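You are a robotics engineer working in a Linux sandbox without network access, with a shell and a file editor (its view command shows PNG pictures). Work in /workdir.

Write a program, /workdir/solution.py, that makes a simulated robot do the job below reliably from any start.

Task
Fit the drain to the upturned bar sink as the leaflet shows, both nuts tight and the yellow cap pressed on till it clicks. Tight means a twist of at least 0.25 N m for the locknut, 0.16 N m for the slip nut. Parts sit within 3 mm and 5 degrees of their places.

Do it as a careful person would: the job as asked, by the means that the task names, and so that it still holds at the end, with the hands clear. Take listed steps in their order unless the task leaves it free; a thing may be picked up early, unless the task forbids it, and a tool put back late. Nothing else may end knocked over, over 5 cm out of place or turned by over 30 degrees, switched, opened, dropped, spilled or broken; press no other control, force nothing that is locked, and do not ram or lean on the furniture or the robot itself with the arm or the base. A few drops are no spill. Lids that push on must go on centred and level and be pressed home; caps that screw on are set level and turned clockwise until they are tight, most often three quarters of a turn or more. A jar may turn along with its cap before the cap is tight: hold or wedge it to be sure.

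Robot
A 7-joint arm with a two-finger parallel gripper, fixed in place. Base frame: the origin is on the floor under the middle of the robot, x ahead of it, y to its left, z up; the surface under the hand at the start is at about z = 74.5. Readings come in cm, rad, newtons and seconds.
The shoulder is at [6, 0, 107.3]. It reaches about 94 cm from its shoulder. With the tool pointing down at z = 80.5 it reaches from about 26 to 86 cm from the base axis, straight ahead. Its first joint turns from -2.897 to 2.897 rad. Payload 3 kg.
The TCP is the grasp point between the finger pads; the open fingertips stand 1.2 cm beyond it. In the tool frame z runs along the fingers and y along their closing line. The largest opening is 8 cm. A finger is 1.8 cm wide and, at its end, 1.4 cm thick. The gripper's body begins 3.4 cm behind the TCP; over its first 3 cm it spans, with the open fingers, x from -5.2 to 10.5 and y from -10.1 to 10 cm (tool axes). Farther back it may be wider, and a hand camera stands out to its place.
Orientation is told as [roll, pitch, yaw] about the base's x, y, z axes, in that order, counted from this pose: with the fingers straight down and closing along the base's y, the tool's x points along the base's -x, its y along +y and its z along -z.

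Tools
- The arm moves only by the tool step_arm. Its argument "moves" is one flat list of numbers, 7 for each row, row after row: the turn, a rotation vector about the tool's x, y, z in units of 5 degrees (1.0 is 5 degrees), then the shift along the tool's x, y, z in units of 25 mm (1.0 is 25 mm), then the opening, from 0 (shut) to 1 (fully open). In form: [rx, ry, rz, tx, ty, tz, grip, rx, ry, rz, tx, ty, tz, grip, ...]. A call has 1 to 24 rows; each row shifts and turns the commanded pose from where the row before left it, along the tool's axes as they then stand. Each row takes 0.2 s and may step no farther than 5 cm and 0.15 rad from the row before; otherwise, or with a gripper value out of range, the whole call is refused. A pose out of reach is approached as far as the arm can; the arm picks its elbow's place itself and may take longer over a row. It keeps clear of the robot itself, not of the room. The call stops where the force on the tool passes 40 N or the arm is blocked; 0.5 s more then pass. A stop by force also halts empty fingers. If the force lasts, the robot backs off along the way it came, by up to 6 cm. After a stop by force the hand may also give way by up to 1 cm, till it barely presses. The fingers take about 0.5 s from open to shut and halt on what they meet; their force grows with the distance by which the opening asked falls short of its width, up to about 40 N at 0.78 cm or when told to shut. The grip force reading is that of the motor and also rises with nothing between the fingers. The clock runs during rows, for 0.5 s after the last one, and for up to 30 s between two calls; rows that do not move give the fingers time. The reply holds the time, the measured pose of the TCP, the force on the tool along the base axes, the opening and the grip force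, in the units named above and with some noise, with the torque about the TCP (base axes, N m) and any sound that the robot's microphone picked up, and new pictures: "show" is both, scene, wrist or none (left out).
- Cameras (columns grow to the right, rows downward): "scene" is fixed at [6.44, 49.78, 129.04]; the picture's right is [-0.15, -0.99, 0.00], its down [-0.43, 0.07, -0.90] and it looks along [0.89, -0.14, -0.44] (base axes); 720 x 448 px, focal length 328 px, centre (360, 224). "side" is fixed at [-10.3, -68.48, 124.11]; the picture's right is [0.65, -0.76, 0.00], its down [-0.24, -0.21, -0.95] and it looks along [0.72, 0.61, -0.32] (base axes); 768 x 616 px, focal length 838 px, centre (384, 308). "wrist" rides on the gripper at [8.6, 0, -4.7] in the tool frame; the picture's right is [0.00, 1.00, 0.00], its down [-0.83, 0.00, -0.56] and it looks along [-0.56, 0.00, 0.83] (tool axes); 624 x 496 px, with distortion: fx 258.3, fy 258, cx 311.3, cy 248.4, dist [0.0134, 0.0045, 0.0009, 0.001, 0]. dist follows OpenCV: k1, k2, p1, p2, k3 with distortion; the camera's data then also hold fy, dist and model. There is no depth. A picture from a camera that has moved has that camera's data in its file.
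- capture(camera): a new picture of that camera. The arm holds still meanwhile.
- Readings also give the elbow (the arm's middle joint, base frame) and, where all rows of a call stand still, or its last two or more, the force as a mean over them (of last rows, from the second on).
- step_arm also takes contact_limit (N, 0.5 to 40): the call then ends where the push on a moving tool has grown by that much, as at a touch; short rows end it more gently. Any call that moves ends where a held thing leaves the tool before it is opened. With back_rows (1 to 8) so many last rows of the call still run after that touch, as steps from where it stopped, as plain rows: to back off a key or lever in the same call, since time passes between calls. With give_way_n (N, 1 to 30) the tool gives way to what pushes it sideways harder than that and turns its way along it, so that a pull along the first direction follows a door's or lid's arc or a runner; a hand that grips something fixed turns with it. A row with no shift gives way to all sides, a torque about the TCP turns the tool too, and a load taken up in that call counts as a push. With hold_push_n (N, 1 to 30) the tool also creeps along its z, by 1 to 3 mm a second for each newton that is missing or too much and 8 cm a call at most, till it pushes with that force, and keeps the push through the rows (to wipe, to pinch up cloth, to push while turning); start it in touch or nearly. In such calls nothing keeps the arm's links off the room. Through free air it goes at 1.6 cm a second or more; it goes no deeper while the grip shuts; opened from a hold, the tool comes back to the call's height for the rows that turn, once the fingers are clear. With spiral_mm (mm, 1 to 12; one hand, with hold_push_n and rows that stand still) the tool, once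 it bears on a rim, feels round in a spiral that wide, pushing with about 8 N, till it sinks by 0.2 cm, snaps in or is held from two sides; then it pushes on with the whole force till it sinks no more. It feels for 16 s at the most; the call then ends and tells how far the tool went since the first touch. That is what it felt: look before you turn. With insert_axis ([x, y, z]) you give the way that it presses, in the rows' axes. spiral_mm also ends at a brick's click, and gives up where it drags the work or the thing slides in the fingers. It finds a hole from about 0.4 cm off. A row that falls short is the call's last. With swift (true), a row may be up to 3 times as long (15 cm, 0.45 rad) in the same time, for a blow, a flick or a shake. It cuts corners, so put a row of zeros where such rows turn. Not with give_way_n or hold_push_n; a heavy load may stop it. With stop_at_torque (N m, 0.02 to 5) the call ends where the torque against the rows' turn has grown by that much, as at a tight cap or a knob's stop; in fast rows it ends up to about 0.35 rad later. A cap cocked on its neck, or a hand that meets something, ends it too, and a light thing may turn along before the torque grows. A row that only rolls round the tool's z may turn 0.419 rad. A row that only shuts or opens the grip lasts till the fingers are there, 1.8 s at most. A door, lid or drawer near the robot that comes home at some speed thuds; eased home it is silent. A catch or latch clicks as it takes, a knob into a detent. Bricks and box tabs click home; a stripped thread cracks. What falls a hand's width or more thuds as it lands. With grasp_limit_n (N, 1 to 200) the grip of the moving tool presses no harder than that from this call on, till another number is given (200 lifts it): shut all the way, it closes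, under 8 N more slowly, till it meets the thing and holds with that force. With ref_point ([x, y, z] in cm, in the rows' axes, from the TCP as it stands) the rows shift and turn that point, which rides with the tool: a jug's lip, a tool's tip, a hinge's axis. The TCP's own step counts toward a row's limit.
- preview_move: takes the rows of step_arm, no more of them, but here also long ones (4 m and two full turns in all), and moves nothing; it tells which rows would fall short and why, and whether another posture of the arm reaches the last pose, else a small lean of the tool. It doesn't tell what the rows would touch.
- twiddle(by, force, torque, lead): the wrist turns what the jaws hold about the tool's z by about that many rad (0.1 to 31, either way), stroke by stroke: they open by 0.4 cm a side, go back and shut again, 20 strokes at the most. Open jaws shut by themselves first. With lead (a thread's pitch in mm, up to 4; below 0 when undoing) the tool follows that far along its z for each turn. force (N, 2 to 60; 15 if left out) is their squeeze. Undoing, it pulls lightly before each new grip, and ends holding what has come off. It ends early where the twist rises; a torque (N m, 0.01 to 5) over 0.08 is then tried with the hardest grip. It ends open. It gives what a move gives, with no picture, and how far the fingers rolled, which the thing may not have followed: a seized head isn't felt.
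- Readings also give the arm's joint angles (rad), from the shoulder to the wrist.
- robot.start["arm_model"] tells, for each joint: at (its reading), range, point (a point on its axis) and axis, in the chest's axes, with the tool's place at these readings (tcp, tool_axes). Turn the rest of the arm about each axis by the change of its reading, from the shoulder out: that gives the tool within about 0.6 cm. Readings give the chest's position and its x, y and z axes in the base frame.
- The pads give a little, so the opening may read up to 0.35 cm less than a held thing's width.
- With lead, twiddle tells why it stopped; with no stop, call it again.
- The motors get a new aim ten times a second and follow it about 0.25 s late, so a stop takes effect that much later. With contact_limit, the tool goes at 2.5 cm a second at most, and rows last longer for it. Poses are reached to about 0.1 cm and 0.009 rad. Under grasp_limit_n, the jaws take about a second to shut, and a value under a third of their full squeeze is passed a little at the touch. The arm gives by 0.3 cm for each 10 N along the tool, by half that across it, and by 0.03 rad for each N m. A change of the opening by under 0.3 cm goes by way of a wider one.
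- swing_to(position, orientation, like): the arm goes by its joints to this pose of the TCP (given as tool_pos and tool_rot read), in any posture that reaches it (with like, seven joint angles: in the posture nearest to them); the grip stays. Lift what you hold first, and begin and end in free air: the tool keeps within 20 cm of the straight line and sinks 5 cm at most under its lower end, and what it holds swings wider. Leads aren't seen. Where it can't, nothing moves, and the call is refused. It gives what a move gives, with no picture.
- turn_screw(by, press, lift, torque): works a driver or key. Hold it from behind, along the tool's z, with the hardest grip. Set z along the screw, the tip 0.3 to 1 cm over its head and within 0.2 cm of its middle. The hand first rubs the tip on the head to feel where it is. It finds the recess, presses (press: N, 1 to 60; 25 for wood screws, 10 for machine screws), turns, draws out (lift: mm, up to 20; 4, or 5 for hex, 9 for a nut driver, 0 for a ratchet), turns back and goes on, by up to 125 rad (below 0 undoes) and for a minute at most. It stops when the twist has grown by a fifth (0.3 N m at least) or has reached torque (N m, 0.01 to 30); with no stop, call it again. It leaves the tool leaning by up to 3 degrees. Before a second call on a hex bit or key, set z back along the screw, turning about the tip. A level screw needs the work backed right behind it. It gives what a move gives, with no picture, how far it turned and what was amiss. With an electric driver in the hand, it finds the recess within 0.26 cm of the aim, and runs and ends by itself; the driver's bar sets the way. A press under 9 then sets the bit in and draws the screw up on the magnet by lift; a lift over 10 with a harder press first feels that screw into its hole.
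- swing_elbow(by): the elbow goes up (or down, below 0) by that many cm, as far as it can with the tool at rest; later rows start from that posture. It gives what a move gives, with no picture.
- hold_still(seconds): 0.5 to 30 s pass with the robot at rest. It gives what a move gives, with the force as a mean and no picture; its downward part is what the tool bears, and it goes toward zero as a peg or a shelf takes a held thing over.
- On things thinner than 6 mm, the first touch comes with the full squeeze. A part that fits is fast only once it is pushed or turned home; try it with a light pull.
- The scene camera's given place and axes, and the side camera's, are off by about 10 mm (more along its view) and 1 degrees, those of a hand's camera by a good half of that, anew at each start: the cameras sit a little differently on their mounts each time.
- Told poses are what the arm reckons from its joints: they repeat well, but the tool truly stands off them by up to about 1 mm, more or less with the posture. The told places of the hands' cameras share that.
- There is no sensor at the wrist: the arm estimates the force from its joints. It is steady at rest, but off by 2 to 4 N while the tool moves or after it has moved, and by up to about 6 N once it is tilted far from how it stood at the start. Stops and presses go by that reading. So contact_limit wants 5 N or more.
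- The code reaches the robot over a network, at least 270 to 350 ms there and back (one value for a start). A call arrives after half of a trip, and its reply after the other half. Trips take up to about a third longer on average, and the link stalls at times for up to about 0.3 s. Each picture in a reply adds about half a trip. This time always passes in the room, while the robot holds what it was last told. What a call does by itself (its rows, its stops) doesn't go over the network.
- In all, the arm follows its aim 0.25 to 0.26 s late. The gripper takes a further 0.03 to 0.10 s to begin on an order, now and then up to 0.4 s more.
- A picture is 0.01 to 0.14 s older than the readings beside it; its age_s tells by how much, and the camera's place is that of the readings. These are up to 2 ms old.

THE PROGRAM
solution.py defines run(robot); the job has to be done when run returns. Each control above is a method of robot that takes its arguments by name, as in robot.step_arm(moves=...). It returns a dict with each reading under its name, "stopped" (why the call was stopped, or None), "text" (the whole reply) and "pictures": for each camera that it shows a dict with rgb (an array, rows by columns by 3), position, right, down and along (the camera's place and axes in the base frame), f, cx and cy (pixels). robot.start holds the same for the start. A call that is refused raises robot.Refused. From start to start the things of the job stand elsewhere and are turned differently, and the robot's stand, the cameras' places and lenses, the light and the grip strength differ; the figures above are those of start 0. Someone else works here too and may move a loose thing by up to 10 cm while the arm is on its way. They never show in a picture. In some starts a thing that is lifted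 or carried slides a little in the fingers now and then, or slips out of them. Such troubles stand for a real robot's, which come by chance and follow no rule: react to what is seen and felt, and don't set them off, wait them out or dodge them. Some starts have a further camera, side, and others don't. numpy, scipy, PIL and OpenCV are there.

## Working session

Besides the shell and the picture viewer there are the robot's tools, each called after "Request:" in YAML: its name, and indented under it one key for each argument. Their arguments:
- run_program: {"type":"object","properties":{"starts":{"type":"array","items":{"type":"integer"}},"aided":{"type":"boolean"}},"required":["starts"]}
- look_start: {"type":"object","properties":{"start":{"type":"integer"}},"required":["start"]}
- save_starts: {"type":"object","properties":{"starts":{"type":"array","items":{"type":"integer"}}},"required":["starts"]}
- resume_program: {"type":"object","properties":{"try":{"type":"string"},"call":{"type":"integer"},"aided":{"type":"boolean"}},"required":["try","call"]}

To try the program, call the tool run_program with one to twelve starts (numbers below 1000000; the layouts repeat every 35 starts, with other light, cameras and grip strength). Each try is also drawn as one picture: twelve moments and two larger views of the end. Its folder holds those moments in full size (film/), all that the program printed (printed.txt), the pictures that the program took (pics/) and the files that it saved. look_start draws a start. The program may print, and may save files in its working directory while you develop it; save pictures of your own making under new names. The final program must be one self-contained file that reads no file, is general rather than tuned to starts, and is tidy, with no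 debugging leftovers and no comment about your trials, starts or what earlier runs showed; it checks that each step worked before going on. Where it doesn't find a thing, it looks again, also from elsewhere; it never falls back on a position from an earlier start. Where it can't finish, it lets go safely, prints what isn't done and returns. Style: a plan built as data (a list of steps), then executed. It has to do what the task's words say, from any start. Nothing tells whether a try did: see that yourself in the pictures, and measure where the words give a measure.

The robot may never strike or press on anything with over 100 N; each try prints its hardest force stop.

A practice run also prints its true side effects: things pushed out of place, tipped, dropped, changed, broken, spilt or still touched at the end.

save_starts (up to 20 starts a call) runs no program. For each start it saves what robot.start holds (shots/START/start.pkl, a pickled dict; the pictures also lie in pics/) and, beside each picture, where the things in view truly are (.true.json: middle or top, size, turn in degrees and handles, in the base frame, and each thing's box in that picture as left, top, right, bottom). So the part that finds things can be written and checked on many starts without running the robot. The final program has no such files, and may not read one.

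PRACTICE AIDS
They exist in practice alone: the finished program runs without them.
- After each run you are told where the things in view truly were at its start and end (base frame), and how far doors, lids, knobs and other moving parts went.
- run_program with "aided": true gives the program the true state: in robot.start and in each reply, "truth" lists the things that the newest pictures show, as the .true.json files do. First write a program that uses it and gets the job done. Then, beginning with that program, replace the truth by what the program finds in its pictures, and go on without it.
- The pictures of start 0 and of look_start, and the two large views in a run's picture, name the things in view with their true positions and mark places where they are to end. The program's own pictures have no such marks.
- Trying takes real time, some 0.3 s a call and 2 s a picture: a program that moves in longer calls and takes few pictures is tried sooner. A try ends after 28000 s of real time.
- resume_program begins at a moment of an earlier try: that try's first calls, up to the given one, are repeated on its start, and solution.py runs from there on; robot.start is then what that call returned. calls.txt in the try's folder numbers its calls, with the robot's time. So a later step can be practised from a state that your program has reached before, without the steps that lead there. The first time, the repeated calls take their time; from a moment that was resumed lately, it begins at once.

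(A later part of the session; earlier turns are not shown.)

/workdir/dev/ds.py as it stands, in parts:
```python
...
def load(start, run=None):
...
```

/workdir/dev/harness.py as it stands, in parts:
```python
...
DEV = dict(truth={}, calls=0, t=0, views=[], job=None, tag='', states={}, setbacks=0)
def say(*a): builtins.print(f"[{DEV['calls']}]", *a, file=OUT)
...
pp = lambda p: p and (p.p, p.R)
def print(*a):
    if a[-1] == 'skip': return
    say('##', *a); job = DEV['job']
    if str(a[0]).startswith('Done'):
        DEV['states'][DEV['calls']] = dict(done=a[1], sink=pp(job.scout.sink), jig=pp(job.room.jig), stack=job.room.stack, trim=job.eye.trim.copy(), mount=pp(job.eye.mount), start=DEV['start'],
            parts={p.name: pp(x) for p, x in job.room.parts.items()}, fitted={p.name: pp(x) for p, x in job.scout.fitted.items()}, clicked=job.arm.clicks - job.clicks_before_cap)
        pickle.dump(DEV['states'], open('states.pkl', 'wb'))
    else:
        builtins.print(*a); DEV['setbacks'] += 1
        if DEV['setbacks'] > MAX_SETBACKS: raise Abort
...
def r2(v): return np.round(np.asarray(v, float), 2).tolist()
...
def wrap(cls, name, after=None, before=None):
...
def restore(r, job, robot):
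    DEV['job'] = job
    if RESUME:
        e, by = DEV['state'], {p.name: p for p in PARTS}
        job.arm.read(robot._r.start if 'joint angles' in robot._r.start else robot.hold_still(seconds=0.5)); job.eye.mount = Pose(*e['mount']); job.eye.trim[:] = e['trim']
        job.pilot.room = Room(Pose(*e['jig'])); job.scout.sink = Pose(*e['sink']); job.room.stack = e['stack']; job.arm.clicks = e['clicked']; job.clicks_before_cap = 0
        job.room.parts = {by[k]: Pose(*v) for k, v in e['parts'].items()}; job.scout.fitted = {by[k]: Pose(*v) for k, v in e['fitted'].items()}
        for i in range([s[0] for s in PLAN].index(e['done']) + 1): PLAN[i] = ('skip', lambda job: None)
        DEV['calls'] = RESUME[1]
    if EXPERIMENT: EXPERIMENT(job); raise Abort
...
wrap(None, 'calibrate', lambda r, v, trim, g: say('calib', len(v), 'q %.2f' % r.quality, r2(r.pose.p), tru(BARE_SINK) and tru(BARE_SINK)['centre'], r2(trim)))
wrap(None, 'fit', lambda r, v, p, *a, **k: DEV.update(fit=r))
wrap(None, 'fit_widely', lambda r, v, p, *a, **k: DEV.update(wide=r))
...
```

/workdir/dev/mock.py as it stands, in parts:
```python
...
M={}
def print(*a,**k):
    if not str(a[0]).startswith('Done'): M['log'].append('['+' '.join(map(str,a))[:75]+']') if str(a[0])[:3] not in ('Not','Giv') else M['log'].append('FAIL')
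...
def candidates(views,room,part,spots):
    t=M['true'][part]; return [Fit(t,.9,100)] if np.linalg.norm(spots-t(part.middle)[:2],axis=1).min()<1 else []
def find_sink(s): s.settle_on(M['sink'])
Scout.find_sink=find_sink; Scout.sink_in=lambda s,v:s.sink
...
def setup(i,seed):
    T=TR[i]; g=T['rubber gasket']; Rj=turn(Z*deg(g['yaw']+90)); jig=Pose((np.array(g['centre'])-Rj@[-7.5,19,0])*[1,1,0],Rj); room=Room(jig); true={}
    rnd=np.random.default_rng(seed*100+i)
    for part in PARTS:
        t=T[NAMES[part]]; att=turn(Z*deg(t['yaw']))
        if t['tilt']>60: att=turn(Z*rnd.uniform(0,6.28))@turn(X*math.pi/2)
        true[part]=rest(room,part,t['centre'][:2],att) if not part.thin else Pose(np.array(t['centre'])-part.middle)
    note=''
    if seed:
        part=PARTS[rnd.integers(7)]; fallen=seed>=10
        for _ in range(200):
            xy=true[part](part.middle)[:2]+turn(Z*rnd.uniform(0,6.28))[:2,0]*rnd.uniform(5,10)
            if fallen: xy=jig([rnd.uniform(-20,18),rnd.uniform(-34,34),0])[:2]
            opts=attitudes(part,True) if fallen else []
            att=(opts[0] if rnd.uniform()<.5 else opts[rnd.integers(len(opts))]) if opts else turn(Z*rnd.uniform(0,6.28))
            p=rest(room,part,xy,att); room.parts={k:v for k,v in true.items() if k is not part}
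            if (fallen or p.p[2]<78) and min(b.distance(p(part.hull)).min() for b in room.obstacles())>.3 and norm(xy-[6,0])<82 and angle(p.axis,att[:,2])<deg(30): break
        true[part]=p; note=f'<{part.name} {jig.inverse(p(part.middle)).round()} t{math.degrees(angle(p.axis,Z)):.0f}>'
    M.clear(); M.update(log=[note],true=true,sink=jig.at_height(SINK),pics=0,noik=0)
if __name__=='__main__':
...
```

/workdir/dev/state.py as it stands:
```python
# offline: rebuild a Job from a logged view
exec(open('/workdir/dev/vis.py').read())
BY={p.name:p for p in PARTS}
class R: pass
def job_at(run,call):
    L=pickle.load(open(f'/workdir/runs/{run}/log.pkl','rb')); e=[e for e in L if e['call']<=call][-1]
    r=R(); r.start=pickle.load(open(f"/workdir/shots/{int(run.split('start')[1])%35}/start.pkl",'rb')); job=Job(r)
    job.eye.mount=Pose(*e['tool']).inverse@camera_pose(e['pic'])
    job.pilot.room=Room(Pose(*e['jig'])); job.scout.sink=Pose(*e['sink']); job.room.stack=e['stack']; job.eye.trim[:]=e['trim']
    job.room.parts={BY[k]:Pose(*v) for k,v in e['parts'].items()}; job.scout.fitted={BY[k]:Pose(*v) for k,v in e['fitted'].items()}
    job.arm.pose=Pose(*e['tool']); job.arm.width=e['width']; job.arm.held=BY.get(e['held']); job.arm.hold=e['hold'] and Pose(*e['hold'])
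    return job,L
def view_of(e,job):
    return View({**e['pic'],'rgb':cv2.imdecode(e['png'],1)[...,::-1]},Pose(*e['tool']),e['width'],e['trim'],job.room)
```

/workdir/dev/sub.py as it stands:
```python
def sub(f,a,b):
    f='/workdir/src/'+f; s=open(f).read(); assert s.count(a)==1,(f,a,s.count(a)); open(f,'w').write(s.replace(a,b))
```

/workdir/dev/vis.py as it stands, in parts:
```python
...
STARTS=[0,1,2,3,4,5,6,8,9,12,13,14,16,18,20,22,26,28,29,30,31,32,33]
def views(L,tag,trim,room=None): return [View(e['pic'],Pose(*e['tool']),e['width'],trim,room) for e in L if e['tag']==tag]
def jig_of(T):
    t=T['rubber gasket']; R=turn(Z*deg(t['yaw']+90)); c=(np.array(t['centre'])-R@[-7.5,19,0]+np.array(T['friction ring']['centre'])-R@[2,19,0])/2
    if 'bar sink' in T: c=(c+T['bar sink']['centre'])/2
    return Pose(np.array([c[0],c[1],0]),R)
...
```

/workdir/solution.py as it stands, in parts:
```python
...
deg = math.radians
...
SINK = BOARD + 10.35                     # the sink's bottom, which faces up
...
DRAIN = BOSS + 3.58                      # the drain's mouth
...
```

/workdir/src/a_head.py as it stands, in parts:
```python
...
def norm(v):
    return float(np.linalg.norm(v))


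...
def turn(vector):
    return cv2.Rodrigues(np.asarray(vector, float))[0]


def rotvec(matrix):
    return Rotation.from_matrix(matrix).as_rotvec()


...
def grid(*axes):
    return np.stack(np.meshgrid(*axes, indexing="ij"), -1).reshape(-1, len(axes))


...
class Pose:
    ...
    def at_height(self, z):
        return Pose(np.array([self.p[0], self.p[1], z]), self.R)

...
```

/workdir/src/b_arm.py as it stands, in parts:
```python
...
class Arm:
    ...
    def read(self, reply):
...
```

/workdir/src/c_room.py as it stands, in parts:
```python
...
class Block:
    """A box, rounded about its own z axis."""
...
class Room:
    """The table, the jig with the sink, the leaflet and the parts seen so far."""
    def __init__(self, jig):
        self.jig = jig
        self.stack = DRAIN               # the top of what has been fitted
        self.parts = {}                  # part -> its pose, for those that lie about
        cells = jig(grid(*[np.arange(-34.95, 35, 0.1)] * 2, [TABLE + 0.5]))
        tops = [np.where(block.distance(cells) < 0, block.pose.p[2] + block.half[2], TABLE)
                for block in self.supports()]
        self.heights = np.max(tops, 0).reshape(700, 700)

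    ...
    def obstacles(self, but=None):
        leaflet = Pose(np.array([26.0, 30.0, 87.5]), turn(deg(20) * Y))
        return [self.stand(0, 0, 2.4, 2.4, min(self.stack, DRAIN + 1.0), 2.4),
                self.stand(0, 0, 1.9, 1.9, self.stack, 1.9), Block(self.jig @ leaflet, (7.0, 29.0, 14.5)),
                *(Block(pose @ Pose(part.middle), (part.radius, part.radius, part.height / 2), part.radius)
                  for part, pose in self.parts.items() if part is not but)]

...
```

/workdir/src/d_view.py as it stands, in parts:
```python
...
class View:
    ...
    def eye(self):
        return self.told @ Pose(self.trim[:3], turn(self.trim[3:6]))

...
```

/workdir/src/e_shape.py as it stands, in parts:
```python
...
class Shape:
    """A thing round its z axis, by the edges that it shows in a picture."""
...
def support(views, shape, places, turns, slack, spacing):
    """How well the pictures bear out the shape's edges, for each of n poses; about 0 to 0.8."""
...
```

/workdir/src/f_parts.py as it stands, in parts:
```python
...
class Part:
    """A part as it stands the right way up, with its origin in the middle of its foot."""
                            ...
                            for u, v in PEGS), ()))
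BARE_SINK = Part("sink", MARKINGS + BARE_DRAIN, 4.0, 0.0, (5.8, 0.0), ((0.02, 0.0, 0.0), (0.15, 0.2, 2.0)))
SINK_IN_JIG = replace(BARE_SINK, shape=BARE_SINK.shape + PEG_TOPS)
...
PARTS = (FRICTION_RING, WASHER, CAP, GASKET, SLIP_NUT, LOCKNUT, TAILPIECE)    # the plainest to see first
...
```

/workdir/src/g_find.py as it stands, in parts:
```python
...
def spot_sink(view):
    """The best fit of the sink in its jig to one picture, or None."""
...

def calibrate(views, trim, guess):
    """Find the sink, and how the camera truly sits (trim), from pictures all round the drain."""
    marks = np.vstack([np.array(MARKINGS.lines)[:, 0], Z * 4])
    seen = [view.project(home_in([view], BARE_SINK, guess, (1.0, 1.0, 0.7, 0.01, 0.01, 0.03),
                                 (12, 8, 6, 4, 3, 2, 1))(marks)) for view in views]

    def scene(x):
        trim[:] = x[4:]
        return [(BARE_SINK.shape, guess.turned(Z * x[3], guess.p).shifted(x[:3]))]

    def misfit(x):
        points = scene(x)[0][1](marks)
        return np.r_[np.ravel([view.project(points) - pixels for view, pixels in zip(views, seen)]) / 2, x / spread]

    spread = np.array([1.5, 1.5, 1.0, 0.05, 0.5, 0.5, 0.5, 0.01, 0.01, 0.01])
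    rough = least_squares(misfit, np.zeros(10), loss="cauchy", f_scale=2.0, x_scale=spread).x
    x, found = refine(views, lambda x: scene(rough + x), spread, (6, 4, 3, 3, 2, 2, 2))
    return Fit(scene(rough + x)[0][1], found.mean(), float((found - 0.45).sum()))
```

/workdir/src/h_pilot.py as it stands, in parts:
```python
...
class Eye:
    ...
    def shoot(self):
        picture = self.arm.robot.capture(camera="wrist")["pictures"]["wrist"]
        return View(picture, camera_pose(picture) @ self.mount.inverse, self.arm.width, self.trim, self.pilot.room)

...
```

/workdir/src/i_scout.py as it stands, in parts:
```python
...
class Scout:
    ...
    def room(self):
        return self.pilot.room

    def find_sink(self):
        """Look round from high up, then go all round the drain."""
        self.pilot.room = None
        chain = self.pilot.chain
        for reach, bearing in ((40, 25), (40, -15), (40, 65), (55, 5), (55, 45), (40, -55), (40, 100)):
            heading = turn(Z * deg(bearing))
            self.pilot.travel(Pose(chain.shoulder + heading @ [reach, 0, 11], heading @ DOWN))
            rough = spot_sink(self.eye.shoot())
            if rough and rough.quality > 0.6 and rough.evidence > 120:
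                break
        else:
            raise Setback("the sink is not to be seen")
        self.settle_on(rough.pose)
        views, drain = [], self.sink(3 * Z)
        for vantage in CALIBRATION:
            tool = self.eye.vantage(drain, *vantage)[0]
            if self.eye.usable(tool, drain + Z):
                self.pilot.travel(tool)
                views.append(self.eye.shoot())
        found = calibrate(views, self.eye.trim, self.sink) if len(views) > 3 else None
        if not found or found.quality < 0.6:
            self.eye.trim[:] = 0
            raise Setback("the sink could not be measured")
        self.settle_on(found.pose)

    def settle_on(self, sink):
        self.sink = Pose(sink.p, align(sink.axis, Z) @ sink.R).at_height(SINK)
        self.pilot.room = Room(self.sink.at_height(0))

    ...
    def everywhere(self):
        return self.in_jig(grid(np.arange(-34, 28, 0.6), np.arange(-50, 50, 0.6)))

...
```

```bash
cd /workdir/dev && python3 - <<'EOF'
from sub import sub
sub('c_room.py','''        self.stack = DRAIN               # the top of what has been fitted
''','''        self.leaflet = jig @ Pose(-3 * X)    # the frame of LEAFLET; on the safe side until it is measured
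        self.stack = DRAIN               # the top of what has been fitted
''')
sub('c_room.py','''        leaflet = Pose(np.array([26.0, 30.0, 87.5]), turn(deg(20) * Y))
''','''        leaflet = self.leaflet @ Pose(np.array([30.2, 30.0, 84.8]), turn(deg(30) * Y))
''')
sub('c_room.py','Block(self.jig @ leaflet, (7.0, 29.0, 14.5))','Block(leaflet, (7.0, 29.0, 16.0))')
sub('f_parts.py','''BARE_SINK = Part(''','''LEAFLET = Shape(lines=tuple(((u, 16, z - SINK), (u, 44, z - SINK)) for u, z in ((17.4, 74.8), (32.4, 100.85))))
BARE_SINK = Part(''')
sub('g_find.py','''def calibrate(views''','''def spot_leaflet(views, sink):
    """The frame in which the leaflet's foot and top edge lie as in LEAFLET, or None."""
    shifts, yaws = grid(np.arange(-9, 9, 0.25), np.radians(np.arange(-8, 9))).T
    places, turns = sink(shifts[:, None] * X), sink.R @ Rotation.from_rotvec(yaws[:, None] * Z).as_matrix()
    scores = support(views, LEAFLET, places, turns, 2, 1.0)
    return Pose(places[scores.argmax()], turns[scores.argmax()]).at_height(0) if scores.max() > 0.42 else None


def calibrate(views''')
sub('i_scout.py','''            rough = spot_sink(self.eye.shoot())
''','''            overview = self.eye.shoot()
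            rough = spot_sink(overview)
''')
sub('i_scout.py','''        self.settle_on(found.pose)
''','''        self.settle_on(found.pose)
        self.room.leaflet = spot_leaflet([overview] + views, self.sink) or self.room.leaflet
''')
EOF
python3 - <<'EOF'
import re
p='/workdir/dev/mock.py'; s=open(p).read()
s=s.replace("def find_sink(s): s.settle_on(M['sink'])","def find_sink(s): s.settle_on(M['sink']); s.room.leaflet=M['leaflet']")
s=s.replace("room=Room(jig); true={}","room=Room(jig); true={}\n    t=T.get('drain leaflet'); room.leaflet=(Pose(np.array(t['centre']),turn(Z*deg(t['yaw']+90)))@Pose(np.array([-26.85,-31,0]))).at_height(0) if t else jig")
s=s.replace("pics=0,noik=0)","pics=0,noik=0,leaflet=room.leaflet)")
open(p,'w').write(s)
p='/workdir/dev/harness.py'; s=open(p).read()
s=s.replace("jig=pp(job.room.jig), stack","jig=pp(job.room.jig), leaflet=pp(job.room.leaflet), stack")
s=s.replace("job.scout.sink = Pose(*e['sink']);","job.scout.sink = Pose(*e['sink']); job.room.leaflet = Pose(*e.get('leaflet', pp(job.room.leaflet)));")
s=s.replace("wrap(None, 'fit', ","wrap(None, 'spot_leaflet', lambda r, v, s: say('leaflet', r and (r2(r([26.85, 31, 0])), round(math.degrees(rotvec(r.R)[2]) - 90)), {k: DEV['truth'].get('drain leaflet', {}).get(k) for k in ('centre', 'yaw')}))\nwrap(None, 'fit', ",1)
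open(p,'w').write(s)
EOF
cd /workdir; dev/mk 4 18 6 8 30 16
cat > /tmp/t4.py <<'EOF'
exec(open('/workdir/dev/vis.py').read())
for s in STARTS:
    L,T=load(s); V=views(L,'wide',np.zeros(6))
    if V: print(s,[ (lambda f:f and ('%.2f/%.0f'%(f.quality,f.evidence), round(norm(f.pose.p-jig_of(T).at_height(SINK).p),1)))(spot_sink(v)) for v in V])
EOF
python3 /tmp/t4.py
```

```text
4  gasks gask frics lock wash tail slip cap | 420s pics 66 noik 0 cpu 12
6  gasks gask fric lock tail laid [-20. -28.] t0 wash/24 laid [-18. -16.] t0 wash tail slip/48 laid [ -8. -22.] t12 slip cap | 555s pics 88 noik 0 cpu 50
8  cap/-12 laid [ -8. -20.] t0 gasks gask fric lock wash tail/36 laid [-18. -28.] t0 tail [Setback (put the slip nut on): the slip nut lies where the hand cannot take] FAIL | 404s pics 66 noik 0 cpu 91
16  cap/12 laid [ -0. -26.] t0 gasks gask fric/12 laid [-18.  20.] t0 frics lock wash tail slip cap | 500s pics 75 noik 0 cpu 16
18  cap/12 laid [  6. -20.] t0 gasks gask fric [Setback (put the locknut on): the locknut lies where the hand cannot take i] FAIL | 179s pics 31 noik 0 cpu 11
30  slip/12 laid [ -8. -20.] t0 cap/-12 laid [-20.  -8.] t0 gasks gask fric lock wash/12 laid [-18. -28.] t0 wash [Setback (stand the tailpiece on): the tailpiece lies where the hand cannot ] FAIL | 361s pics 57 noik 0 cpu 21
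1 [('0.76/294', 0.6), ('0.33/-10', 23.3), ('0.83/352', 0.5)]
2 [('0.86/370', 0.5), ('0.40/2', 61.3), ('0.85/368', 0.5)]
4 [('0.88/394', 0.3), ('0.86/379', 0.6), ('0.31/-26', 18.6)]
5 [('0.86/374', 0.4), ('0.87/383', 0.3), ('0.30/-61', 103.1)]
6 [('0.66/212', 1.8), ('0.33/-10', 119.0), ('0.78/311', 1.5)]
8 [('0.87/383', 0.8), ('0.38/-6', 103.0), ('0.79/316', 0.7)]
9 [('0.80/325', 0.6), ('0.42/5', 16.9), ('0.77/298', 0.8)]
12 [('0.33/-49', 48.8), ('0.80/329', 0.4), ('0.82/345', 0.5)]
13 [('0.84/361', 1.0), ('0.88/391', 1.0), ('0.35/-36', 109.6)]
14 [('0.29/-75', 49.8), ('0.81/337', 0.9), ('0.77/298', 0.6)]
16 [('0.87/278', 0.4), ('0.36/-12', 76.6), ('0.90/404', 0.8)]
18 [('0.90/409', 1.0), ('0.38/-4', 62.4), ('0.89/400', 1.0)]
20 [('0.84/357', 0.5), ('0.36/-4', 122.9), ('0.87/381', 0.8)]
22 [('0.88/387', 1.1), ('0.39/-4', 65.1), ('0.88/394', 1.0)]
26 [('0.33/-20', 94.3), ('0.83/351', 0.7), ('0.87/383', 0.5)]
28 [('0.88/392', 0.2), ('0.86/374', 0.3), ('0.45/33', 23.2)]
29 [('0.87/377', 0.9), ('0.87/385', 0.4), ('0.47/58', 88.8)]
30 [('0.90/410', 0.6), ('0.33/-11', 108.4), ('0.93/426', 0.8)]
31 [('0.29/-46', 24.2), ('0.81/337', 0.5), ('0.85/370', 0.1)]
32 [('0.29/-27', 16.5), ('0.87/380', 0.3), ('0.91/417', 0.2)]
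33 [('0.91/412', 0.8), ('0.33/-20', 70.3), ('0.87/379', 0.8)]
```

```bash
cd /workdir && dev/build
```

```text
1791 solution.py
```

Request:
run_program:
  starts: [0,1,3,4,5,6,9,12,13,16,20,31]
  aided: true

```text
start 0: the program ran to its end; ended at 1020 s after 392 calls; force stops 0; side effects: none; picture: runs/032_start0/film.png
truly, at the start (base frame, cm): rubber gasket middle [59.5, 12.0, 76.6], turned -90.0 degrees; friction ring middle [69.0, 12.0, 76.6], turned -90.0 degrees; flanged washer middle [67.6, -35.8, 76.3], turned 136.0 degrees; tailpiece middle [75.2, -37.3, 79.9], turned 100.0 degrees; locknut middle [46.9, 5.1, 75.0], turned -107.0 degrees; slip nut middle [50.3, -21.1, 75.4], turned -10.0 degrees; test cap middle [59.3, -37.2, 76.5], turned 70.0 degrees
truly, at the end (base frame, cm): rubber gasket middle [66.9, -7.1, 86.6], turned -93.0 degrees; friction ring middle [67.0, -7.1, 86.9], turned -93.0 degrees; flanged washer middle [67.0, -7.0, 90.5], turned 136.0 degrees; tailpiece middle [66.9, -7.0, 94.4], turned 99.0 degrees; locknut middle [66.9, -7.1, 87.5], turned -117.0 degrees; slip nut middle [66.9, -7.1, 89.9], turned -14.0 degrees; test cap middle [67.0, -7.1, 98.3], turned 69.0 degrees; bar sink middle [66.9, -7.1, 82.9], turned -93.0 degrees; sink jig board middle [66.9, -7.1, 75.7], turned -90.0 degrees

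start 1: the program ran to its end; ended at 1703 s after 606 calls; force stops 0; side effects: none; picture: runs/032_start1/film.png
truly, at the start (base frame, cm): rubber gasket middle [33.6, 57.6, 76.6], turned -45.0 degrees; friction ring middle [40.3, 64.3, 76.6], turned -45.0 degrees; flanged washer middle [63.6, 19.6, 76.3], turned -101.0 degrees; tailpiece middle [81.2, 25.0, 76.2], turned -139.0 degrees; locknut middle [24.9, 72.4, 75.0], turned -176.0 degrees; slip nut middle [45.1, 32.0, 75.4], turned -36.0 degrees; test cap middle [72.9, 47.2, 76.5], turned -88.0 degrees; bar sink middle [52.3, 49.5, 82.9], turned -45.0 degrees; sink jig board middle [52.3, 49.5, 75.7], turned -45.0 degrees
truly, at the end (base frame, cm): rubber gasket middle [52.3, 49.3, 86.6], turned -46.0 degrees; friction ring middle [52.3, 49.2, 86.9], turned -53.0 degrees; flanged washer middle [52.2, 49.3, 90.5], turned -105.0 degrees; tailpiece middle [52.2, 49.3, 94.4], turned -101.0 degrees; locknut middle [52.3, 49.3, 87.5], turned 168.0 degrees; slip nut middle [52.3, 49.3, 89.9], turned -35.0 degrees; test cap middle [64.9, 33.8, 76.5], turned -88.0 degrees; bar sink middle [52.3, 49.3, 82.9], turned -47.0 degrees; sink jig board middle [52.3, 49.4, 75.7], turned -45.0 degrees
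truly, parts that move: blue mailer front wall turns from 90 (shut) to 0 (open) degrees: 0 at the start, 0 to 0 on the way, 0 at the end
Setback (tighten the slip nut): the slip nut is no longer in its place
Setback (put the slip nut on): the slip nut lies where the hand cannot take it
Setback (put the slip nut on): the slip nut lies where the hand cannot take it
Setback (put the slip nut on): the slip nut is no longer where it was seen
Setback (put the slip nut on): the slip nut lies where the hand cannot take it
Setback (put the slip nut on): the slip nut lies where the hand cannot take it
ABORT

start 3: the program ran to its end; ended at 946 s after 378 calls; force stops 0; side effects: none; picture: runs/032_start3/film.png
truly, at the start (base frame, cm): rubber gasket middle [33.6, 57.6, 76.6], turned -45.0 degrees; friction ring middle [40.3, 64.3, 76.6], turned -45.0 degrees; flanged washer middle [64.1, 36.3, 76.3], turned 137.0 degrees; tailpiece middle [59.2, 19.6, 78.7], turned 25.0 degrees; locknut middle [28.9, 70.2, 76.2], turned 41.0 degrees; slip nut middle [81.4, 40.9, 76.2], turned 107.0 degrees; test cap middle [69.1, 27.9, 76.5], turned 93.0 degrees; bar sink middle [52.3, 49.5, 82.9], turned -45.0 degrees
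truly, at the end (base frame, cm): rubber gasket middle [52.3, 49.4, 86.6], turned -42.0 degrees; friction ring middle [52.3, 49.5, 86.9], turned -48.0 degrees; flanged washer middle [52.4, 49.5, 90.5], turned 135.0 degrees; tailpiece middle [52.4, 49.6, 94.4], turned 25.0 degrees; locknut middle [52.3, 49.5, 87.5], turned 36.0 degrees; slip nut middle [85.1, 50.1, 75.4], turned 103.0 degrees; test cap middle [69.1, 27.9, 76.5], turned 93.0 degrees; bar sink middle [52.3, 49.5, 82.9], turned -48.0 degrees; sink jig board middle [52.3, 49.5, 75.7], turned -45.0 degrees; short toe board middle [76.4, 21.9, 44.7], turned 45.0 degrees; drawer jig board middle [50.6, 47.7, 54.8], turned -45.0 degrees
truly, parts that move: blue mailer left front ear turns from 90 (shut) to 0 (open) degrees: -0 at the start, -0 to -0 on the way, -0 at the end; blue mailer right front ear turns from 90 (shut) to 0 (open) degrees: -0 at the start, -0 to -0 on the way, -0 at the end
Setback (put the slip nut on): the slip nut lies where the hand cannot take it
Setback (put the slip nut on): the slip nut lies where the hand cannot take it
Setback (put the slip nut on): the slip nut lies where the hand cannot take it
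Setback (put the slip nut on): the slip nut lies where the hand cannot take it
Setback (put the slip nut on): the slip nut lies where the hand cannot take it
Setback (put the slip nut on): the slip nut lies where the hand cannot take it
Setback (put the slip nut on): the slip nut lies where the hand cannot take it
Setback (put the slip nut on): the slip nut lies where the hand cannot take it
ABORT

start 4: the program ran to its end; ended at 1454 s after 539 calls; force stops 0; side effects: none; picture: runs/032_start4/film.png
truly, at the start (base frame, cm): rubber gasket middle [59.5, 22.0, 76.6], turned -90.0 degrees; friction ring middle [69.0, 22.0, 76.6], turned -90.0 degrees; flanged washer middle [74.7, -20.2, 76.3], turned 165.0 degrees; tailpiece middle [68.3, -30.3, 78.7], turned 147.0 degrees; locknut middle [76.7, 23.5, 76.2], turned -1.0 degrees; slip nut middle [78.8, -28.0, 76.4], turned 165.0 degrees; test cap middle [60.5, -27.0, 76.5], turned 24.0 degrees; bar sink middle [67.0, 3.0, 82.9], turned -90.0 degrees
truly, at the end (base frame, cm): rubber gasket middle [66.9, 3.0, 86.6], turned -93.0 degrees; friction ring middle [67.0, 2.9, 86.9], turned -94.0 degrees; flanged washer middle [67.0, 3.0, 90.5], turned 161.0 degrees; tailpiece middle [67.0, 3.0, 94.4], turned 177.0 degrees; locknut middle [67.0, 3.0, 87.5], turned -9.0 degrees; slip nut middle [67.0, 3.0, 89.9], turned 117.0 degrees; test cap middle [67.0, 3.0, 98.3], turned 24.0 degrees; bar sink middle [67.0, 3.0, 82.9], turned -93.0 degrees; sink jig board middle [67.0, 3.0, 75.7], turned -90.0 degrees
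Setback (put the locknut on): the part slipped out of the fingers
Setback (put the flanged washer on): the part slipped out of the fingers
Setback (put the flanged washer on): the part slipped out of the fingers
Giving up: the yellow cap is nowhere to be seen
Not done: put the cap on; press the cap till it clicks; take the hand clear

start 5: the program ran to its end; ended at 1045 s after 442 calls; force stops 0; side effects: none; picture: runs/032_start5/film.png
truly, at the start (base frame, cm): rubber gasket middle [64.5, 27.0, 76.6], turned -90.0 degrees; friction ring middle [74.0, 27.0, 76.6], turned -90.0 degrees; flanged washer middle [81.4, -15.4, 76.3], turned 165.0 degrees; tailpiece middle [58.7, -25.0, 78.7], turned -125.0 degrees; locknut middle [74.5, 38.0, 76.2], turned -106.0 degrees; slip nut middle [54.3, 5.5, 75.4], turned 11.0 degrees; test cap middle [78.8, -23.7, 76.2], turned -131.0 degrees; bar sink middle [72.0, 8.0, 82.9], turned -90.0 degrees
truly, at the end (base frame, cm): rubber gasket middle [72.1, 8.0, 86.6], turned -91.0 degrees; friction ring middle [72.0, 7.9, 86.9], turned -92.0 degrees; tailpiece middle [72.1, 7.9, 94.4], turned -125.0 degrees; locknut middle [72.1, 7.9, 87.5], turned -114.0 degrees; slip nut middle [72.1, 7.9, 89.9], turned 10.0 degrees; test cap middle [72.1, 7.9, 98.2], turned -99.0 degrees; bar sink middle [72.1, 7.9, 82.9], turned -92.0 degrees; sink jig board middle [72.1, 7.9, 75.7], turned -90.0 degrees
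Setback (press the cap till it clicks): the yellow cap is no longer in its place
Setback (put the cap on): the camera cannot be brought to see the place
Setback (put the cap on): the camera cannot be brought to see the place
Setback (put the cap on): the camera cannot be brought to see the place
Setback (put the cap on): the camera cannot be brought to see the place
Setback (put the cap on): the camera cannot be brought to see the place
Setback (put the cap on): the camera cannot be brought to see the place
Setback (put the cap on): the camera cannot be brought to see the place
ABORT

start 6: the program did not end by itself; ended at 64 s after 28 calls; force stops 0; side effects: none; picture: runs/032_start6/film.png
truly, at the start (base frame, cm): rubber gasket middle [37.1, 61.2, 76.6], turned -45.0 degrees; friction ring middle [43.8, 67.9, 76.6], turned -45.0 degrees; flanged washer middle [56.9, 32.2, 76.0], turned -114.0 degrees; tailpiece middle [62.3, 28.6, 79.9], turned 148.0 degrees; locknut middle [26.8, 44.1, 75.0], turned -113.0 degrees; slip nut middle [86.8, 37.0, 76.0], turned 38.0 degrees; test cap middle [78.6, 27.2, 75.3], turned 122.0 degrees
truly, at the end (base frame, cm): rubber gasket middle [37.1, 61.2, 76.6], turned -45.0 degrees; friction ring middle [43.8, 67.9, 76.6], turned -45.0 degrees; flanged washer middle [56.9, 32.2, 76.0], turned -114.0 degrees; tailpiece middle [62.3, 28.6, 79.9], turned 148.0 degrees; locknut middle [26.8, 44.1, 75.0], turned -113.0 degrees; slip nut middle [86.8, 37.0, 76.0], turned 38.0 degrees; test cap middle [78.6, 27.2, 75.3], turned 122.0 degrees; bar sink middle [55.9, 53.0, 82.9], turned -45.0 degrees; sink jig board middle [55.9, 53.0, 75.7], turned -45.0 degrees

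start 9: the program ran to its end; ended at 1472 s after 562 calls; force stops 0; side effects: none; picture: runs/032_start9/film.png
truly, at the start (base frame, cm): rubber gasket middle [37.1, 54.1, 76.6], turned -45.0 degrees; friction ring middle [43.8, 60.8, 76.6], turned -45.0 degrees; flanged washer middle [60.5, 15.8, 75.1], turned -38.0 degrees; tailpiece middle [72.5, 24.9, 79.9], turned 48.0 degrees; locknut middle [35.1, 69.3, 76.2], turned 180.0 degrees; slip nut middle [73.3, 13.7, 75.4], turned 160.0 degrees; test cap middle [78.2, 39.3, 76.5], turned -96.0 degrees; bar sink middle [55.9, 46.0, 82.9], turned -45.0 degrees
truly, at the end (base frame, cm): rubber gasket middle [55.9, 45.9, 86.6], turned -45.0 degrees; friction ring middle [55.9, 45.9, 86.9], turned -48.0 degrees; flanged washer middle [55.9, 46.0, 90.5], turned -28.0 degrees; tailpiece middle [55.9, 45.9, 94.4], turned 44.0 degrees; locknut middle [55.9, 45.9, 87.5], turned 170.0 degrees; slip nut middle [55.9, 45.9, 89.9], turned 134.0 degrees; test cap middle [55.9, 45.9, 98.3], turned 70.0 degrees; bar sink middle [55.9, 45.9, 82.9], turned -48.0 degrees; sink jig board middle [55.9, 45.9, 75.7], turned -45.0 degrees
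truly, parts that move: blue mailer left front ear turns from 90 (shut) to 0 (open) degrees: -0 at the start, -0 to -0 on the way, -0 at the end
Setback (put the slip nut on): the slip nut is no longer where it was seen
Could not look at one place: the camera cannot be brought to see the place
Setback (put the cap on): the camera cannot be brought to see the place
Setback (put the cap on): the camera cannot be brought to see the place
Setback (put the cap on): the camera cannot be brought to see the place
Setback (put the cap on): the camera cannot be brought to see the place
Setback (put the cap on): the camera cannot be brought to see the place
Setback (put the cap on): the camera cannot be brought to see the place
ABORT

start 12: the program ran to its end; ended at 1471 s after 536 calls; force stops 0; side effects: none; picture: runs/032_start12/film.png
truly, at the start (base frame, cm): rubber gasket middle [59.5, 12.0, 76.6], turned -90.0 degrees; friction ring middle [69.0, 12.0, 76.6], turned -90.0 degrees; flanged washer middle [52.8, -23.9, 75.9], turned -100.0 degrees; tailpiece middle [73.8, -25.4, 79.9], turned -111.0 degrees; locknut middle [63.6, 29.6, 75.0], turned 70.0 degrees; slip nut middle [49.4, -14.4, 75.4], turned 146.0 degrees; test cap middle [53.4, -37.2, 76.1], turned 86.0 degrees
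truly, at the end (base frame, cm): rubber gasket middle [67.0, -7.2, 86.6], turned -94.0 degrees; friction ring middle [67.0, -7.1, 86.9], turned -94.0 degrees; flanged washer middle [67.0, -7.1, 90.5], turned -62.0 degrees; tailpiece middle [67.0, -7.1, 94.4], turned -113.0 degrees; locknut middle [67.0, -7.1, 87.5], turned 63.0 degrees; slip nut middle [67.0, -7.1, 89.9], turned 171.0 degrees; test cap middle [67.0, -7.2, 98.3], turned 80.0 degrees; bar sink middle [67.0, -7.1, 82.9], turned -93.0 degrees; sink jig board middle [67.0, -7.1, 75.7], turned -91.0 degrees
Setback (put the slip nut on): the slip nut does not go on
Could not look at one place: the camera cannot be brought to see the place
Giving up: the yellow cap is nowhere to be seen
Not done: put the cap on; press the cap till it clicks; take the hand clear

start 13: the program did not end by itself; ended at 78 s after 31 calls; force stops 0; side effects: none; picture: runs/032_start13/film.png
truly, at the start (base frame, cm): rubber gasket middle [59.5, 17.0, 76.6], turned -90.0 degrees; friction ring middle [69.0, 17.0, 76.6], turned -90.0 degrees; flanged washer middle [52.0, -24.4, 75.7], turned 81.0 degrees; tailpiece middle [61.2, -28.4, 79.9], turned -23.0 degrees; locknut middle [69.3, 28.4, 76.2], turned 65.0 degrees; slip nut middle [75.3, -21.5, 76.6], turned -167.0 degrees; test cap middle [70.0, -35.5, 75.3], turned -168.0 degrees
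truly, at the end (base frame, cm): rubber gasket middle [59.5, 17.0, 76.6], turned -90.0 degrees; friction ring middle [69.0, 17.0, 76.6], turned -90.0 degrees; flanged washer middle [52.0, -24.4, 75.7], turned 81.0 degrees; tailpiece middle [61.2, -28.4, 79.9], turned -23.0 degrees; locknut middle [69.3, 28.4, 76.2], turned 65.0 degrees; slip nut middle [75.3, -21.5, 76.6], turned -167.0 degrees; test cap middle [70.0, -35.5, 75.3], turned -168.0 degrees; bar sink middle [67.0, -2.0, 82.9], turned -90.0 degrees; sink jig board middle [67.0, -2.0, 75.7], turned -90.0 degrees

start 16: the program ran to its end; ended at 1381 s after 523 calls; force stops 0; side effects: none; picture: runs/032_start16/film.png
truly, at the start (base frame, cm): rubber gasket middle [19.4, 71.8, 76.6], turned -45.0 degrees; flanged washer middle [44.2, 39.8, 76.3], turned 66.0 degrees; tailpiece middle [48.9, 51.8, 79.9], turned -134.0 degrees; locknut middle [13.1, 52.9, 75.0], turned -60.0 degrees; slip nut middle [32.8, 44.1, 75.4], turned -64.0 degrees; test cap middle [67.5, 48.2, 76.3], turned -143.0 degrees
truly, at the end (base frame, cm): rubber gasket middle [38.2, 63.5, 86.6], turned -50.0 degrees; friction ring middle [38.2, 63.5, 86.9], turned -47.0 degrees; flanged washer middle [38.2, 63.5, 90.5], turned 64.0 degrees; tailpiece middle [38.3, 63.5, 94.4], turned -121.0 degrees; locknut middle [38.3, 63.5, 87.5], turned -73.0 degrees; slip nut middle [38.3, 63.5, 89.9], turned -65.0 degrees; test cap middle [38.3, 63.5, 98.3], turned -151.0 degrees; bar sink middle [38.3, 63.5, 82.9], turned -50.0 degrees; sink jig board middle [38.3, 63.5, 75.7], turned -47.0 degrees
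truly, parts that move: blue mailer left front ear turns from 90 (shut) to 0 (open) degrees: -0 at the start, -0 to -0 on the way, -0 at the end; blue mailer front wall turns from 90 (shut) to 0 (open) degrees: 0 at the start, 0 to 0 on the way, 0 at the end
Setback (tighten the slip nut): the slip nut is not down and tight
Setback (put the cap on): the camera cannot be brought to see the place
Setback (put the cap on): the camera cannot be brought to see the place
Setback (put the cap on): the camera cannot be brought to see the place
Setback (put the cap on): the camera cannot be brought to see the place
Setback (put the cap on): the camera cannot be brought to see the place
Setback (put the cap on): the camera cannot be brought to see the place
Setback (put the cap on): the camera cannot be brought to see the place
ABORT

start 20: the program ran to its end; ended at 126 s after 50 calls; force stops 0; side effects: drain sink is still touched; picture: runs/032_start20/film.png
truly, at the start (base frame, cm): rubber gasket middle [33.6, 64.7, 76.6], turned -45.0 degrees; friction ring middle [40.3, 71.4, 76.6], turned -45.0 degrees; flanged washer middle [70.4, 28.9, 75.7], turned -124.0 degrees; tailpiece middle [33.3, 49.4, 78.7], turned 29.0 degrees; locknut middle [24.6, 75.3, 75.8], turned 57.0 degrees; slip nut middle [55.4, 31.3, 76.0], turned -20.0 degrees; test cap middle [82.9, 43.7, 76.2], turned 67.0 degrees; bar sink middle [52.3, 56.6, 82.9], turned -45.0 degrees
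truly, at the end (base frame, cm): rubber gasket middle [33.6, 64.7, 76.6], turned -45.0 degrees; friction ring middle [40.3, 71.4, 76.6], turned -45.0 degrees; flanged washer middle [70.4, 28.9, 75.7], turned -124.0 degrees; tailpiece middle [33.3, 49.4, 78.7], turned 29.0 degrees; locknut middle [24.5, 75.3, 75.7], turned 57.0 degrees; slip nut middle [55.4, 31.3, 76.0], turned -20.0 degrees; test cap middle [82.9, 43.7, 76.2], turned 67.0 degrees; bar sink middle [52.3, 56.7, 82.9], turned -45.0 degrees; sink jig board middle [52.3, 56.6, 75.7], turned -45.0 degrees
Setback (have the cap within reach): the arm was stopped: stopped in row 8: the arm was blocked; the commanded pose is now the measured one
Setback (have the cap within reach): the arm was stopped: stopped in row 4: the arm was blocked (forearm on something outside); the commanded pose is now the measured one
Setback (have the cap within reach): the arm was stopped: stopped in row 5: the arm was blocked (forearm on something outside); the commanded pose is now the measured one
Setback (have the cap within reach): the arm was stopped: stopped in row 4: the arm was blocked (forearm on something outside); the commanded pose is now the measured one
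Setback (have the cap within reach): the arm was stopped: stopped in row 4: the arm was blocked (forearm on something outside); the commanded pose is now the measured one
Setback (have the cap within reach): the arm was stopped: stopped in row 5: the arm was blocked (forearm on something outside); the commanded pose is now the measured one
Setback (have the cap within reach): the arm was stopped: stopped in row 4: the arm was blocked (forearm on something outside); the commanded pose is now the measured one
Setback (have the cap within reach): the arm was stopped: stopped in row 4: the arm was blocked (forearm on something outside); the commanded pose is now the measured one
ABORT

start 31: the program ran to its end; ended at 1264 s after 482 calls; force stops 0; side effects: none; picture: runs/032_start31/film.png
truly, at the start (base frame, cm): rubber gasket middle [54.5, 27.0, 76.6], turned -90.0 degrees; friction ring middle [64.0, 27.0, 76.6], turned -90.0 degrees; flanged washer middle [40.6, 7.7, 75.1], turned 154.0 degrees; tailpiece middle [40.9, -9.0, 76.2], turned 93.0 degrees; locknut middle [56.1, 38.4, 76.2], turned 37.0 degrees; slip nut middle [49.3, -18.3, 76.6], turned -144.0 degrees; test cap middle [73.7, -14.0, 76.5], turned 28.0 degrees; bar sink middle [62.0, 8.0, 82.9], turned -90.0 degrees; sink jig board middle [62.0, 8.0, 75.7], turned -90.0 degrees
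truly, at the end (base frame, cm): rubber gasket middle [61.9, 7.9, 86.6], turned -89.0 degrees; friction ring middle [61.9, 7.9, 86.9], turned -93.0 degrees; flanged washer middle [61.9, 8.0, 90.5], turned 136.0 degrees; tailpiece middle [61.9, 8.0, 94.4], turned -42.0 degrees; locknut middle [61.9, 8.0, 87.5], turned 20.0 degrees; slip nut middle [61.9, 8.0, 89.9], turned -110.0 degrees; test cap middle [61.9, 8.0, 98.3], turned 28.0 degrees; bar sink middle [61.9, 8.0, 82.9], turned -93.0 degrees; sink jig board middle [61.9, 8.0, 75.7], turned -90.0 degrees
Setback (put the cap on): the camera cannot be brought to see the place
Setback (put the cap on): the camera cannot be brought to see the place
Setback (put the cap on): the camera cannot be brought to see the place
Setback (put the cap on): the camera cannot be brought to see the place
Setback (put the cap on): the camera cannot be brought to see the place
Setback (put the cap on): the camera cannot be brought to see the place
Setback (put the cap on): the camera cannot be brought to see the place
Setback (put the cap on): the camera cannot be brought to see the place
ABORT
```

```bash
cd /workdir; for s in 6 13; do echo == $s; ls runs/032_start$s; cat runs/032_start$s/printed.txt | tail -5; tail -8 runs/032_start$s/out.txt | cut -c1-200; tail -3 runs/032_start$s/calls.txt | cut -c1-200; done; grep END runs/032*/out.txt
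```

```text
== 6
calls.txt
film
film.png
out.txt
pics
printed.txt
solution.py
states.pkl
[16] calib 7 q 0.81 [55.85, 52.99, 86.05] [55.9, 53.0, 82.9] [-0.36, -0.43, -0.48, 0.02, -0.0, -0.0]
[16] leaflet ([53.35, 93.6, -0.0], -46) {'centre': [52.5, 94.8, 87.8], 'yaw': -47.0}
[16] ## Done: find the sink
[28] cands friction ring | 0.90/423 [43.78, 67.88, 76.57] tilt 0.8 ERR [-0.02, -0.02, -0.03] truetilt 0
26 60.2 s capture
27 63.2 s step_arm
28 63.6 s capture
== 13
calls.txt
film
film.png
out.txt
pics
printed.txt
solution.py
states.pkl
[18] calib 8 q 0.86 [67.01, -2.07, 86.04] [67.0, -2.0, 82.9] [0.65, -0.53, 0.72, 0.0, -0.01, 0.0]
[18] leaflet ([93.83, 31.13, 0.0], -85) {'centre': [93.9, 32.5, 87.8], 'yaw': -85.0}
[18] ## Done: find the sink
29 74.0 s capture
30 76.9 s step_arm
31 77.3 s capture
runs/032_start0/out.txt:[392] END sim 1020 s, cpu 108 s, pics 75
runs/032_start1/out.txt:[606] END sim 1703 s, cpu 272 s, pics 156
runs/032_start12/out.txt:[536] END sim 1471 s, cpu 165 s, pics 114
runs/032_start16/out.txt:[523] END sim 1381 s, cpu 157 s, pics 91
runs/032_start20/out.txt:[50] END sim 126 s, cpu 65 s, pics 14
runs/032_start3/out.txt:[378] END sim 945 s, cpu 157 s, pics 94
runs/032_start31/out.txt:[482] END sim 1264 s, cpu 169 s, pics 98
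runs/032_start4/out.txt:[539] END sim 1453 s, cpu 171 s, pics 114
runs/032_start5/out.txt:[442] END sim 1045 s, cpu 147 s, pics 84
runs/032_start9/out.txt:[562] END sim 1472 s, cpu 207 s, pics 116
```

```bash
cd /workdir && for s in 0 31 5; do echo == $s; grep -v '  \. ' runs/032_start$s/out.txt | awk '/Done: tighten the slip/{f=1} f' | head -32 | cut -c1-170; done
```

```text
== 0
[345] ## Done: tighten the slip nut
[348]   joints [0.49, 0.79, -0.91, 2.15, 0.0, 0.49, -1.48]
[349] inspect yellow cap q 0.91 [59.13, -37.31, 76.53] tilt 0.0 ERR [-0.07, -0.01, 0.03] truetilt 0
[349] take yellow cap [59.13, -37.31, 77.18] slant 0 shallow False open 6.0 tooltilt 0
[355] recheck q 0.92 [59.14, -37.37, 77.17]
[360] hold q 0.89 [-0.02, -0.04, 1.45] [-0.0, -0.0, -1.0] [59.16, -37.36, 80.52] tilt 0.3 ERR [-0.04, -0.06, -0.08] truetilt 1
[362] hold q 0.86 [-0.01, -0.05, 1.45] [-0.01, -0.0, -1.0] [66.71, -7.19, 102.58] tilt 0.1 ERR [-0.09, -0.09, -0.12] truetilt 1
[362] sink q 0.95 [66.8, -7.09, 85.99] [66.9, -7.1]
[362] aim q 0.50 [66.85, -7.05, 98.5]
[368] let go yellow cap foot [66.86, -7.05, 97.35]
[374] sink q 0.96 [66.83, -7.1, 86.0] [66.9, -7.1]
[376] sink q 0.96 [66.79, -7.09, 86.03] [66.9, -7.1]
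[376] inspect yellow cap q 0.87 [66.9, -7.09, 98.18] tilt 0.5 ERR [-0.1, 0.01, -0.12] truetilt 0
[376] ## Done: put the cap on
[378] sink q 0.96 [66.78, -7.12, 86.01] [66.9, -7.1]
[389] sink q 0.97 [66.78, -7.08, 86.02] [66.9, -7.1]
[391] sink q 0.96 [66.83, -7.09, 86.0] [66.9, -7.1]
[391] inspect yellow cap q 0.86 [66.91, -7.08, 98.17] tilt 0.5 ERR [-0.09, 0.02, -0.13] truetilt 0
[391] ## Done: press the cap till it clicks
[392] ## Done: take the hand clear
[392] END sim 1020 s, cpu 108 s, pics 75
== 31
[417] ## Done: tighten the slip nut
[421] inspect yellow cap q 0.94 [73.58, -14.02, 76.55] tilt 0.0 ERR [-0.02, -0.02, 0.05] truetilt 0
[421] take yellow cap [73.58, -14.02, 77.2] slant 0 shallow False open 6.0 tooltilt 0
[429] recheck q 0.92 [73.58, -14.05, 77.18]
[434] hold q 0.91 [0.07, 0.0, 1.39] [0.0, -0.0, -1.0] [73.53, -14.03, 80.53] tilt 0.4 ERR [0.03, -0.03, 0.03] truetilt 0
[436] hold q 0.85 [0.1, 0.0, 1.37] [0.0, -0.0, -1.0] [61.66, 8.04, 102.59] tilt 0.1 ERR [-0.04, -0.06, -0.01] truetilt 0
[436] sink q 0.82 [61.85, 7.99, 86.05] [61.9, 8.0]
[436] aim q 0.51 [61.84, 7.96, 98.69]
[440] let go yellow cap foot [61.94, 7.94, 97.44]
[446] sink q 0.89 [61.88, 7.99, 86.07] [61.9, 8.0]
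[448] sink q 0.98 [61.86, 8.02, 86.09] [61.9, 8.0]
[448] inspect yellow cap q 0.89 NONE [61.9, 7.97, 98.27] tilt 0.2 ERR [0.0, -0.03, -0.03] truetilt 0
[452] cands yellow cap | 0.50/28 [62.1, 14.11, 87.28] tilt 91.9 ERR [0.2, 6.11, -11.02] truetilt 0 | 0.43/11 [61.46, 6.28, 89.39] tilt 83.1 ERR [-0.44, -1.72, -8.91] true
[454] inspect yellow cap q 0.11 NONE [62.13, 14.18, 87.32] tilt 88.8 ERR [0.23, 6.18, -10.98] truetilt 0
[456] sink q 0.92 [61.86, 8.01, 86.09] [61.9, 8.0]
[456] inspect yellow cap q 0.00 NONE [61.61, 8.82, 97.48] tilt 83.1 ERR [-0.29, 0.82, -0.82] truetilt 0
[468] cands yellow cap | 0.64/23 [86.97, 18.48, 76.5] tilt 103.9 ERR [25.07, 10.48, -21.8] truetilt 0 | 0.45/7 [86.48, 37.71, 74.98] tilt 37.4 ERR [24.58, 29.71, -23.32] 
[468] ## Setback (put the cap on): the camera cannot be brought to see the place
[470] ## Setback (put the cap on): the camera cannot be brought to see the place
[472] ## Setback (put the cap on): the camera cannot be brought to see the place
[474] ## Setback (put the cap on): the camera cannot be brought to see the place
[476] ## Setback (put the cap on): the camera cannot be brought to see the place
[478] ## Setback (put the cap on): the camera cannot be brought to see the place
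[480] ## Setback (put the cap on): the camera cannot be brought to see the place
[482] ## Setback (put the cap on): the camera cannot be brought to see the place
[482] ABORT
[482] END sim 1264 s, cpu 169 s, pics 98
== 5
[367] ## Done: tighten the slip nut
[372] inspect yellow cap q 0.94 [70.22, -18.0, 76.54] tilt 0.0 ERR [0.02, -0.0, 0.04] truetilt 0
[372] take yellow cap [70.22, -18.0, 77.19] slant 0 shallow False open 6.0 tooltilt 0
[380] recheck q 0.92 [70.26, -17.96, 77.17]
[385] hold q 0.89 [0.0, 0.04, 1.4] [0.01, -0.0, -1.0] [70.22, -17.97, 80.54] tilt 0.2 ERR [0.02, 0.03, -0.06] truetilt 0
[387] hold q 0.83 [0.01, 0.05, 1.38] [0.01, -0.0, -1.0] [71.95, 7.84, 102.67] tilt 0.3 ERR [-0.05, 0.04, -0.03] truetilt 1
[387] sink q 0.90 [72.06, 7.89, 86.04] [72.1, 7.9]
[387] aim q 0.57 [72.1, 7.99, 98.69]
[389] let go yellow cap foot [72.17, 7.95, 97.46]
[395] sink q 0.91 [72.07, 7.91, 86.09] [72.1, 7.9]
[398] sink q 0.88 [72.01, 7.92, 86.01] [72.1, 7.9]
[398] inspect yellow cap q 0.84 [72.11, 7.96, 98.25] tilt 0.3 ERR [0.01, -0.04, -0.05] truetilt 0
[398] ## Done: put the cap on
[400] sink q 0.87 [72.09, 7.95, 86.04] [72.1, 7.9]
[414] sink q 0.90 [72.08, 7.95, 86.06] [72.1, 7.9]
[416] sink q 0.95 [72.11, 7.92, 86.08] [72.1, 7.9]
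[416] inspect yellow cap q 0.26 NONE [72.12, 7.95, 98.1] tilt 1.1 ERR [0.02, 0.05, -0.1] truetilt 0
[416] ## Setback (press the cap till it clicks): the yellow cap is no longer in its place
[430] cands yellow cap | 0.60/20 [97.55, 17.79, 75.89] tilt 108.5 ERR [25.45, 9.89, -22.31] truetilt 0 | 0.45/7 [96.97, 38.03, 74.52] tilt 36.8 ERR [24.87, 30.13, -23.68]
[430] ## Setback (put the cap on): the camera cannot be brought to see the place
[432] ## Setback (put the cap on): the camera cannot be brought to see the place
[434] ## Setback (put the cap on): the camera cannot be brought to see the place
[436] ## Setback (put the cap on): the camera cannot be brought to see the place
[438] ## Setback (put the cap on): the camera cannot be brought to see the place
[440] ## Setback (put the cap on): the camera cannot be brought to see the place
[442] ## Setback (put the cap on): the camera cannot be brought to see the place
[442] ABORT
[442] END sim 1045 s, cpu 147 s, pics 84
```

```bash
cd /workdir && free -m; cat /sys/fs/cgroup/memory.max /sys/fs/cgroup/memory.peak /sys/fs/cgroup/memory.events 2>/dev/null; dmesg 2>/dev/null | tail -5; cat > /tmp/t5.py <<'EOF'
exec(open('/workdir/dev/state.py').read())
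import resource
rss=lambda: resource.getrusage(0).ru_maxrss//1024
print(rss())
L=pickle.load(open('/workdir/runs/032_start0/log.pkl','rb')); print([(e['call'],e['tag'][-25:]) for e in L[:18]])
job,L=job_at('032_start0',30); print(rss()); job.room.parts={}
V=[view_of(e,job) for e in L if 'survey' in e['tag']][:6]; print(rss())
for part in PARTS:
    t0=time.process_time(); c=candidates(V,job.room,part,job.scout.everywhere()); print(part.name,rss(),'%.1f'%(time.process_time()-t0))
EOF
python3 /tmp/t5.py
```

```text
               total        used        free      shared  buff/cache   available
Mem:            3984         352        3637          13         222        3632
Swap:              0           0           0
92
[(2, 'n/run/find_sink/find_sink'), (4, 'n/run/find_sink/find_sink'), (6, 'n/run/find_sink/find_sink'), (8, 'n/run/find_sink/find_sink'), (10, 'n/run/find_sink/find_sink'), (12, 'n/run/find_sink/find_sink'), (14, 'n/run/find_sink/find_sink'), (16, 'n/run/find_sink/find_sink'), (18, 'n/run/find_sink/find_sink'), (20, 'd_parts/find_parts/survey'), (22, 'd_parts/find_parts/survey'), (25, 'd_parts/find_parts/survey'), (27, 'd_parts/find_parts/survey'), (29, 'd_parts/find_parts/survey'), (31, 'd_parts/find_parts/survey'), (34, 'put_on/locate/inspect'), (36, 'put_on/locate/inspect'), (39, 'run/put_on/take/take')]
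226
226
friction ring 342 6.2
flanged washer 398 5.2
yellow cap 408 6.0
rubber gasket 446 4.2
slip nut 446 8.2
locknut 459 19.7
tailpiece 459 3.3
```

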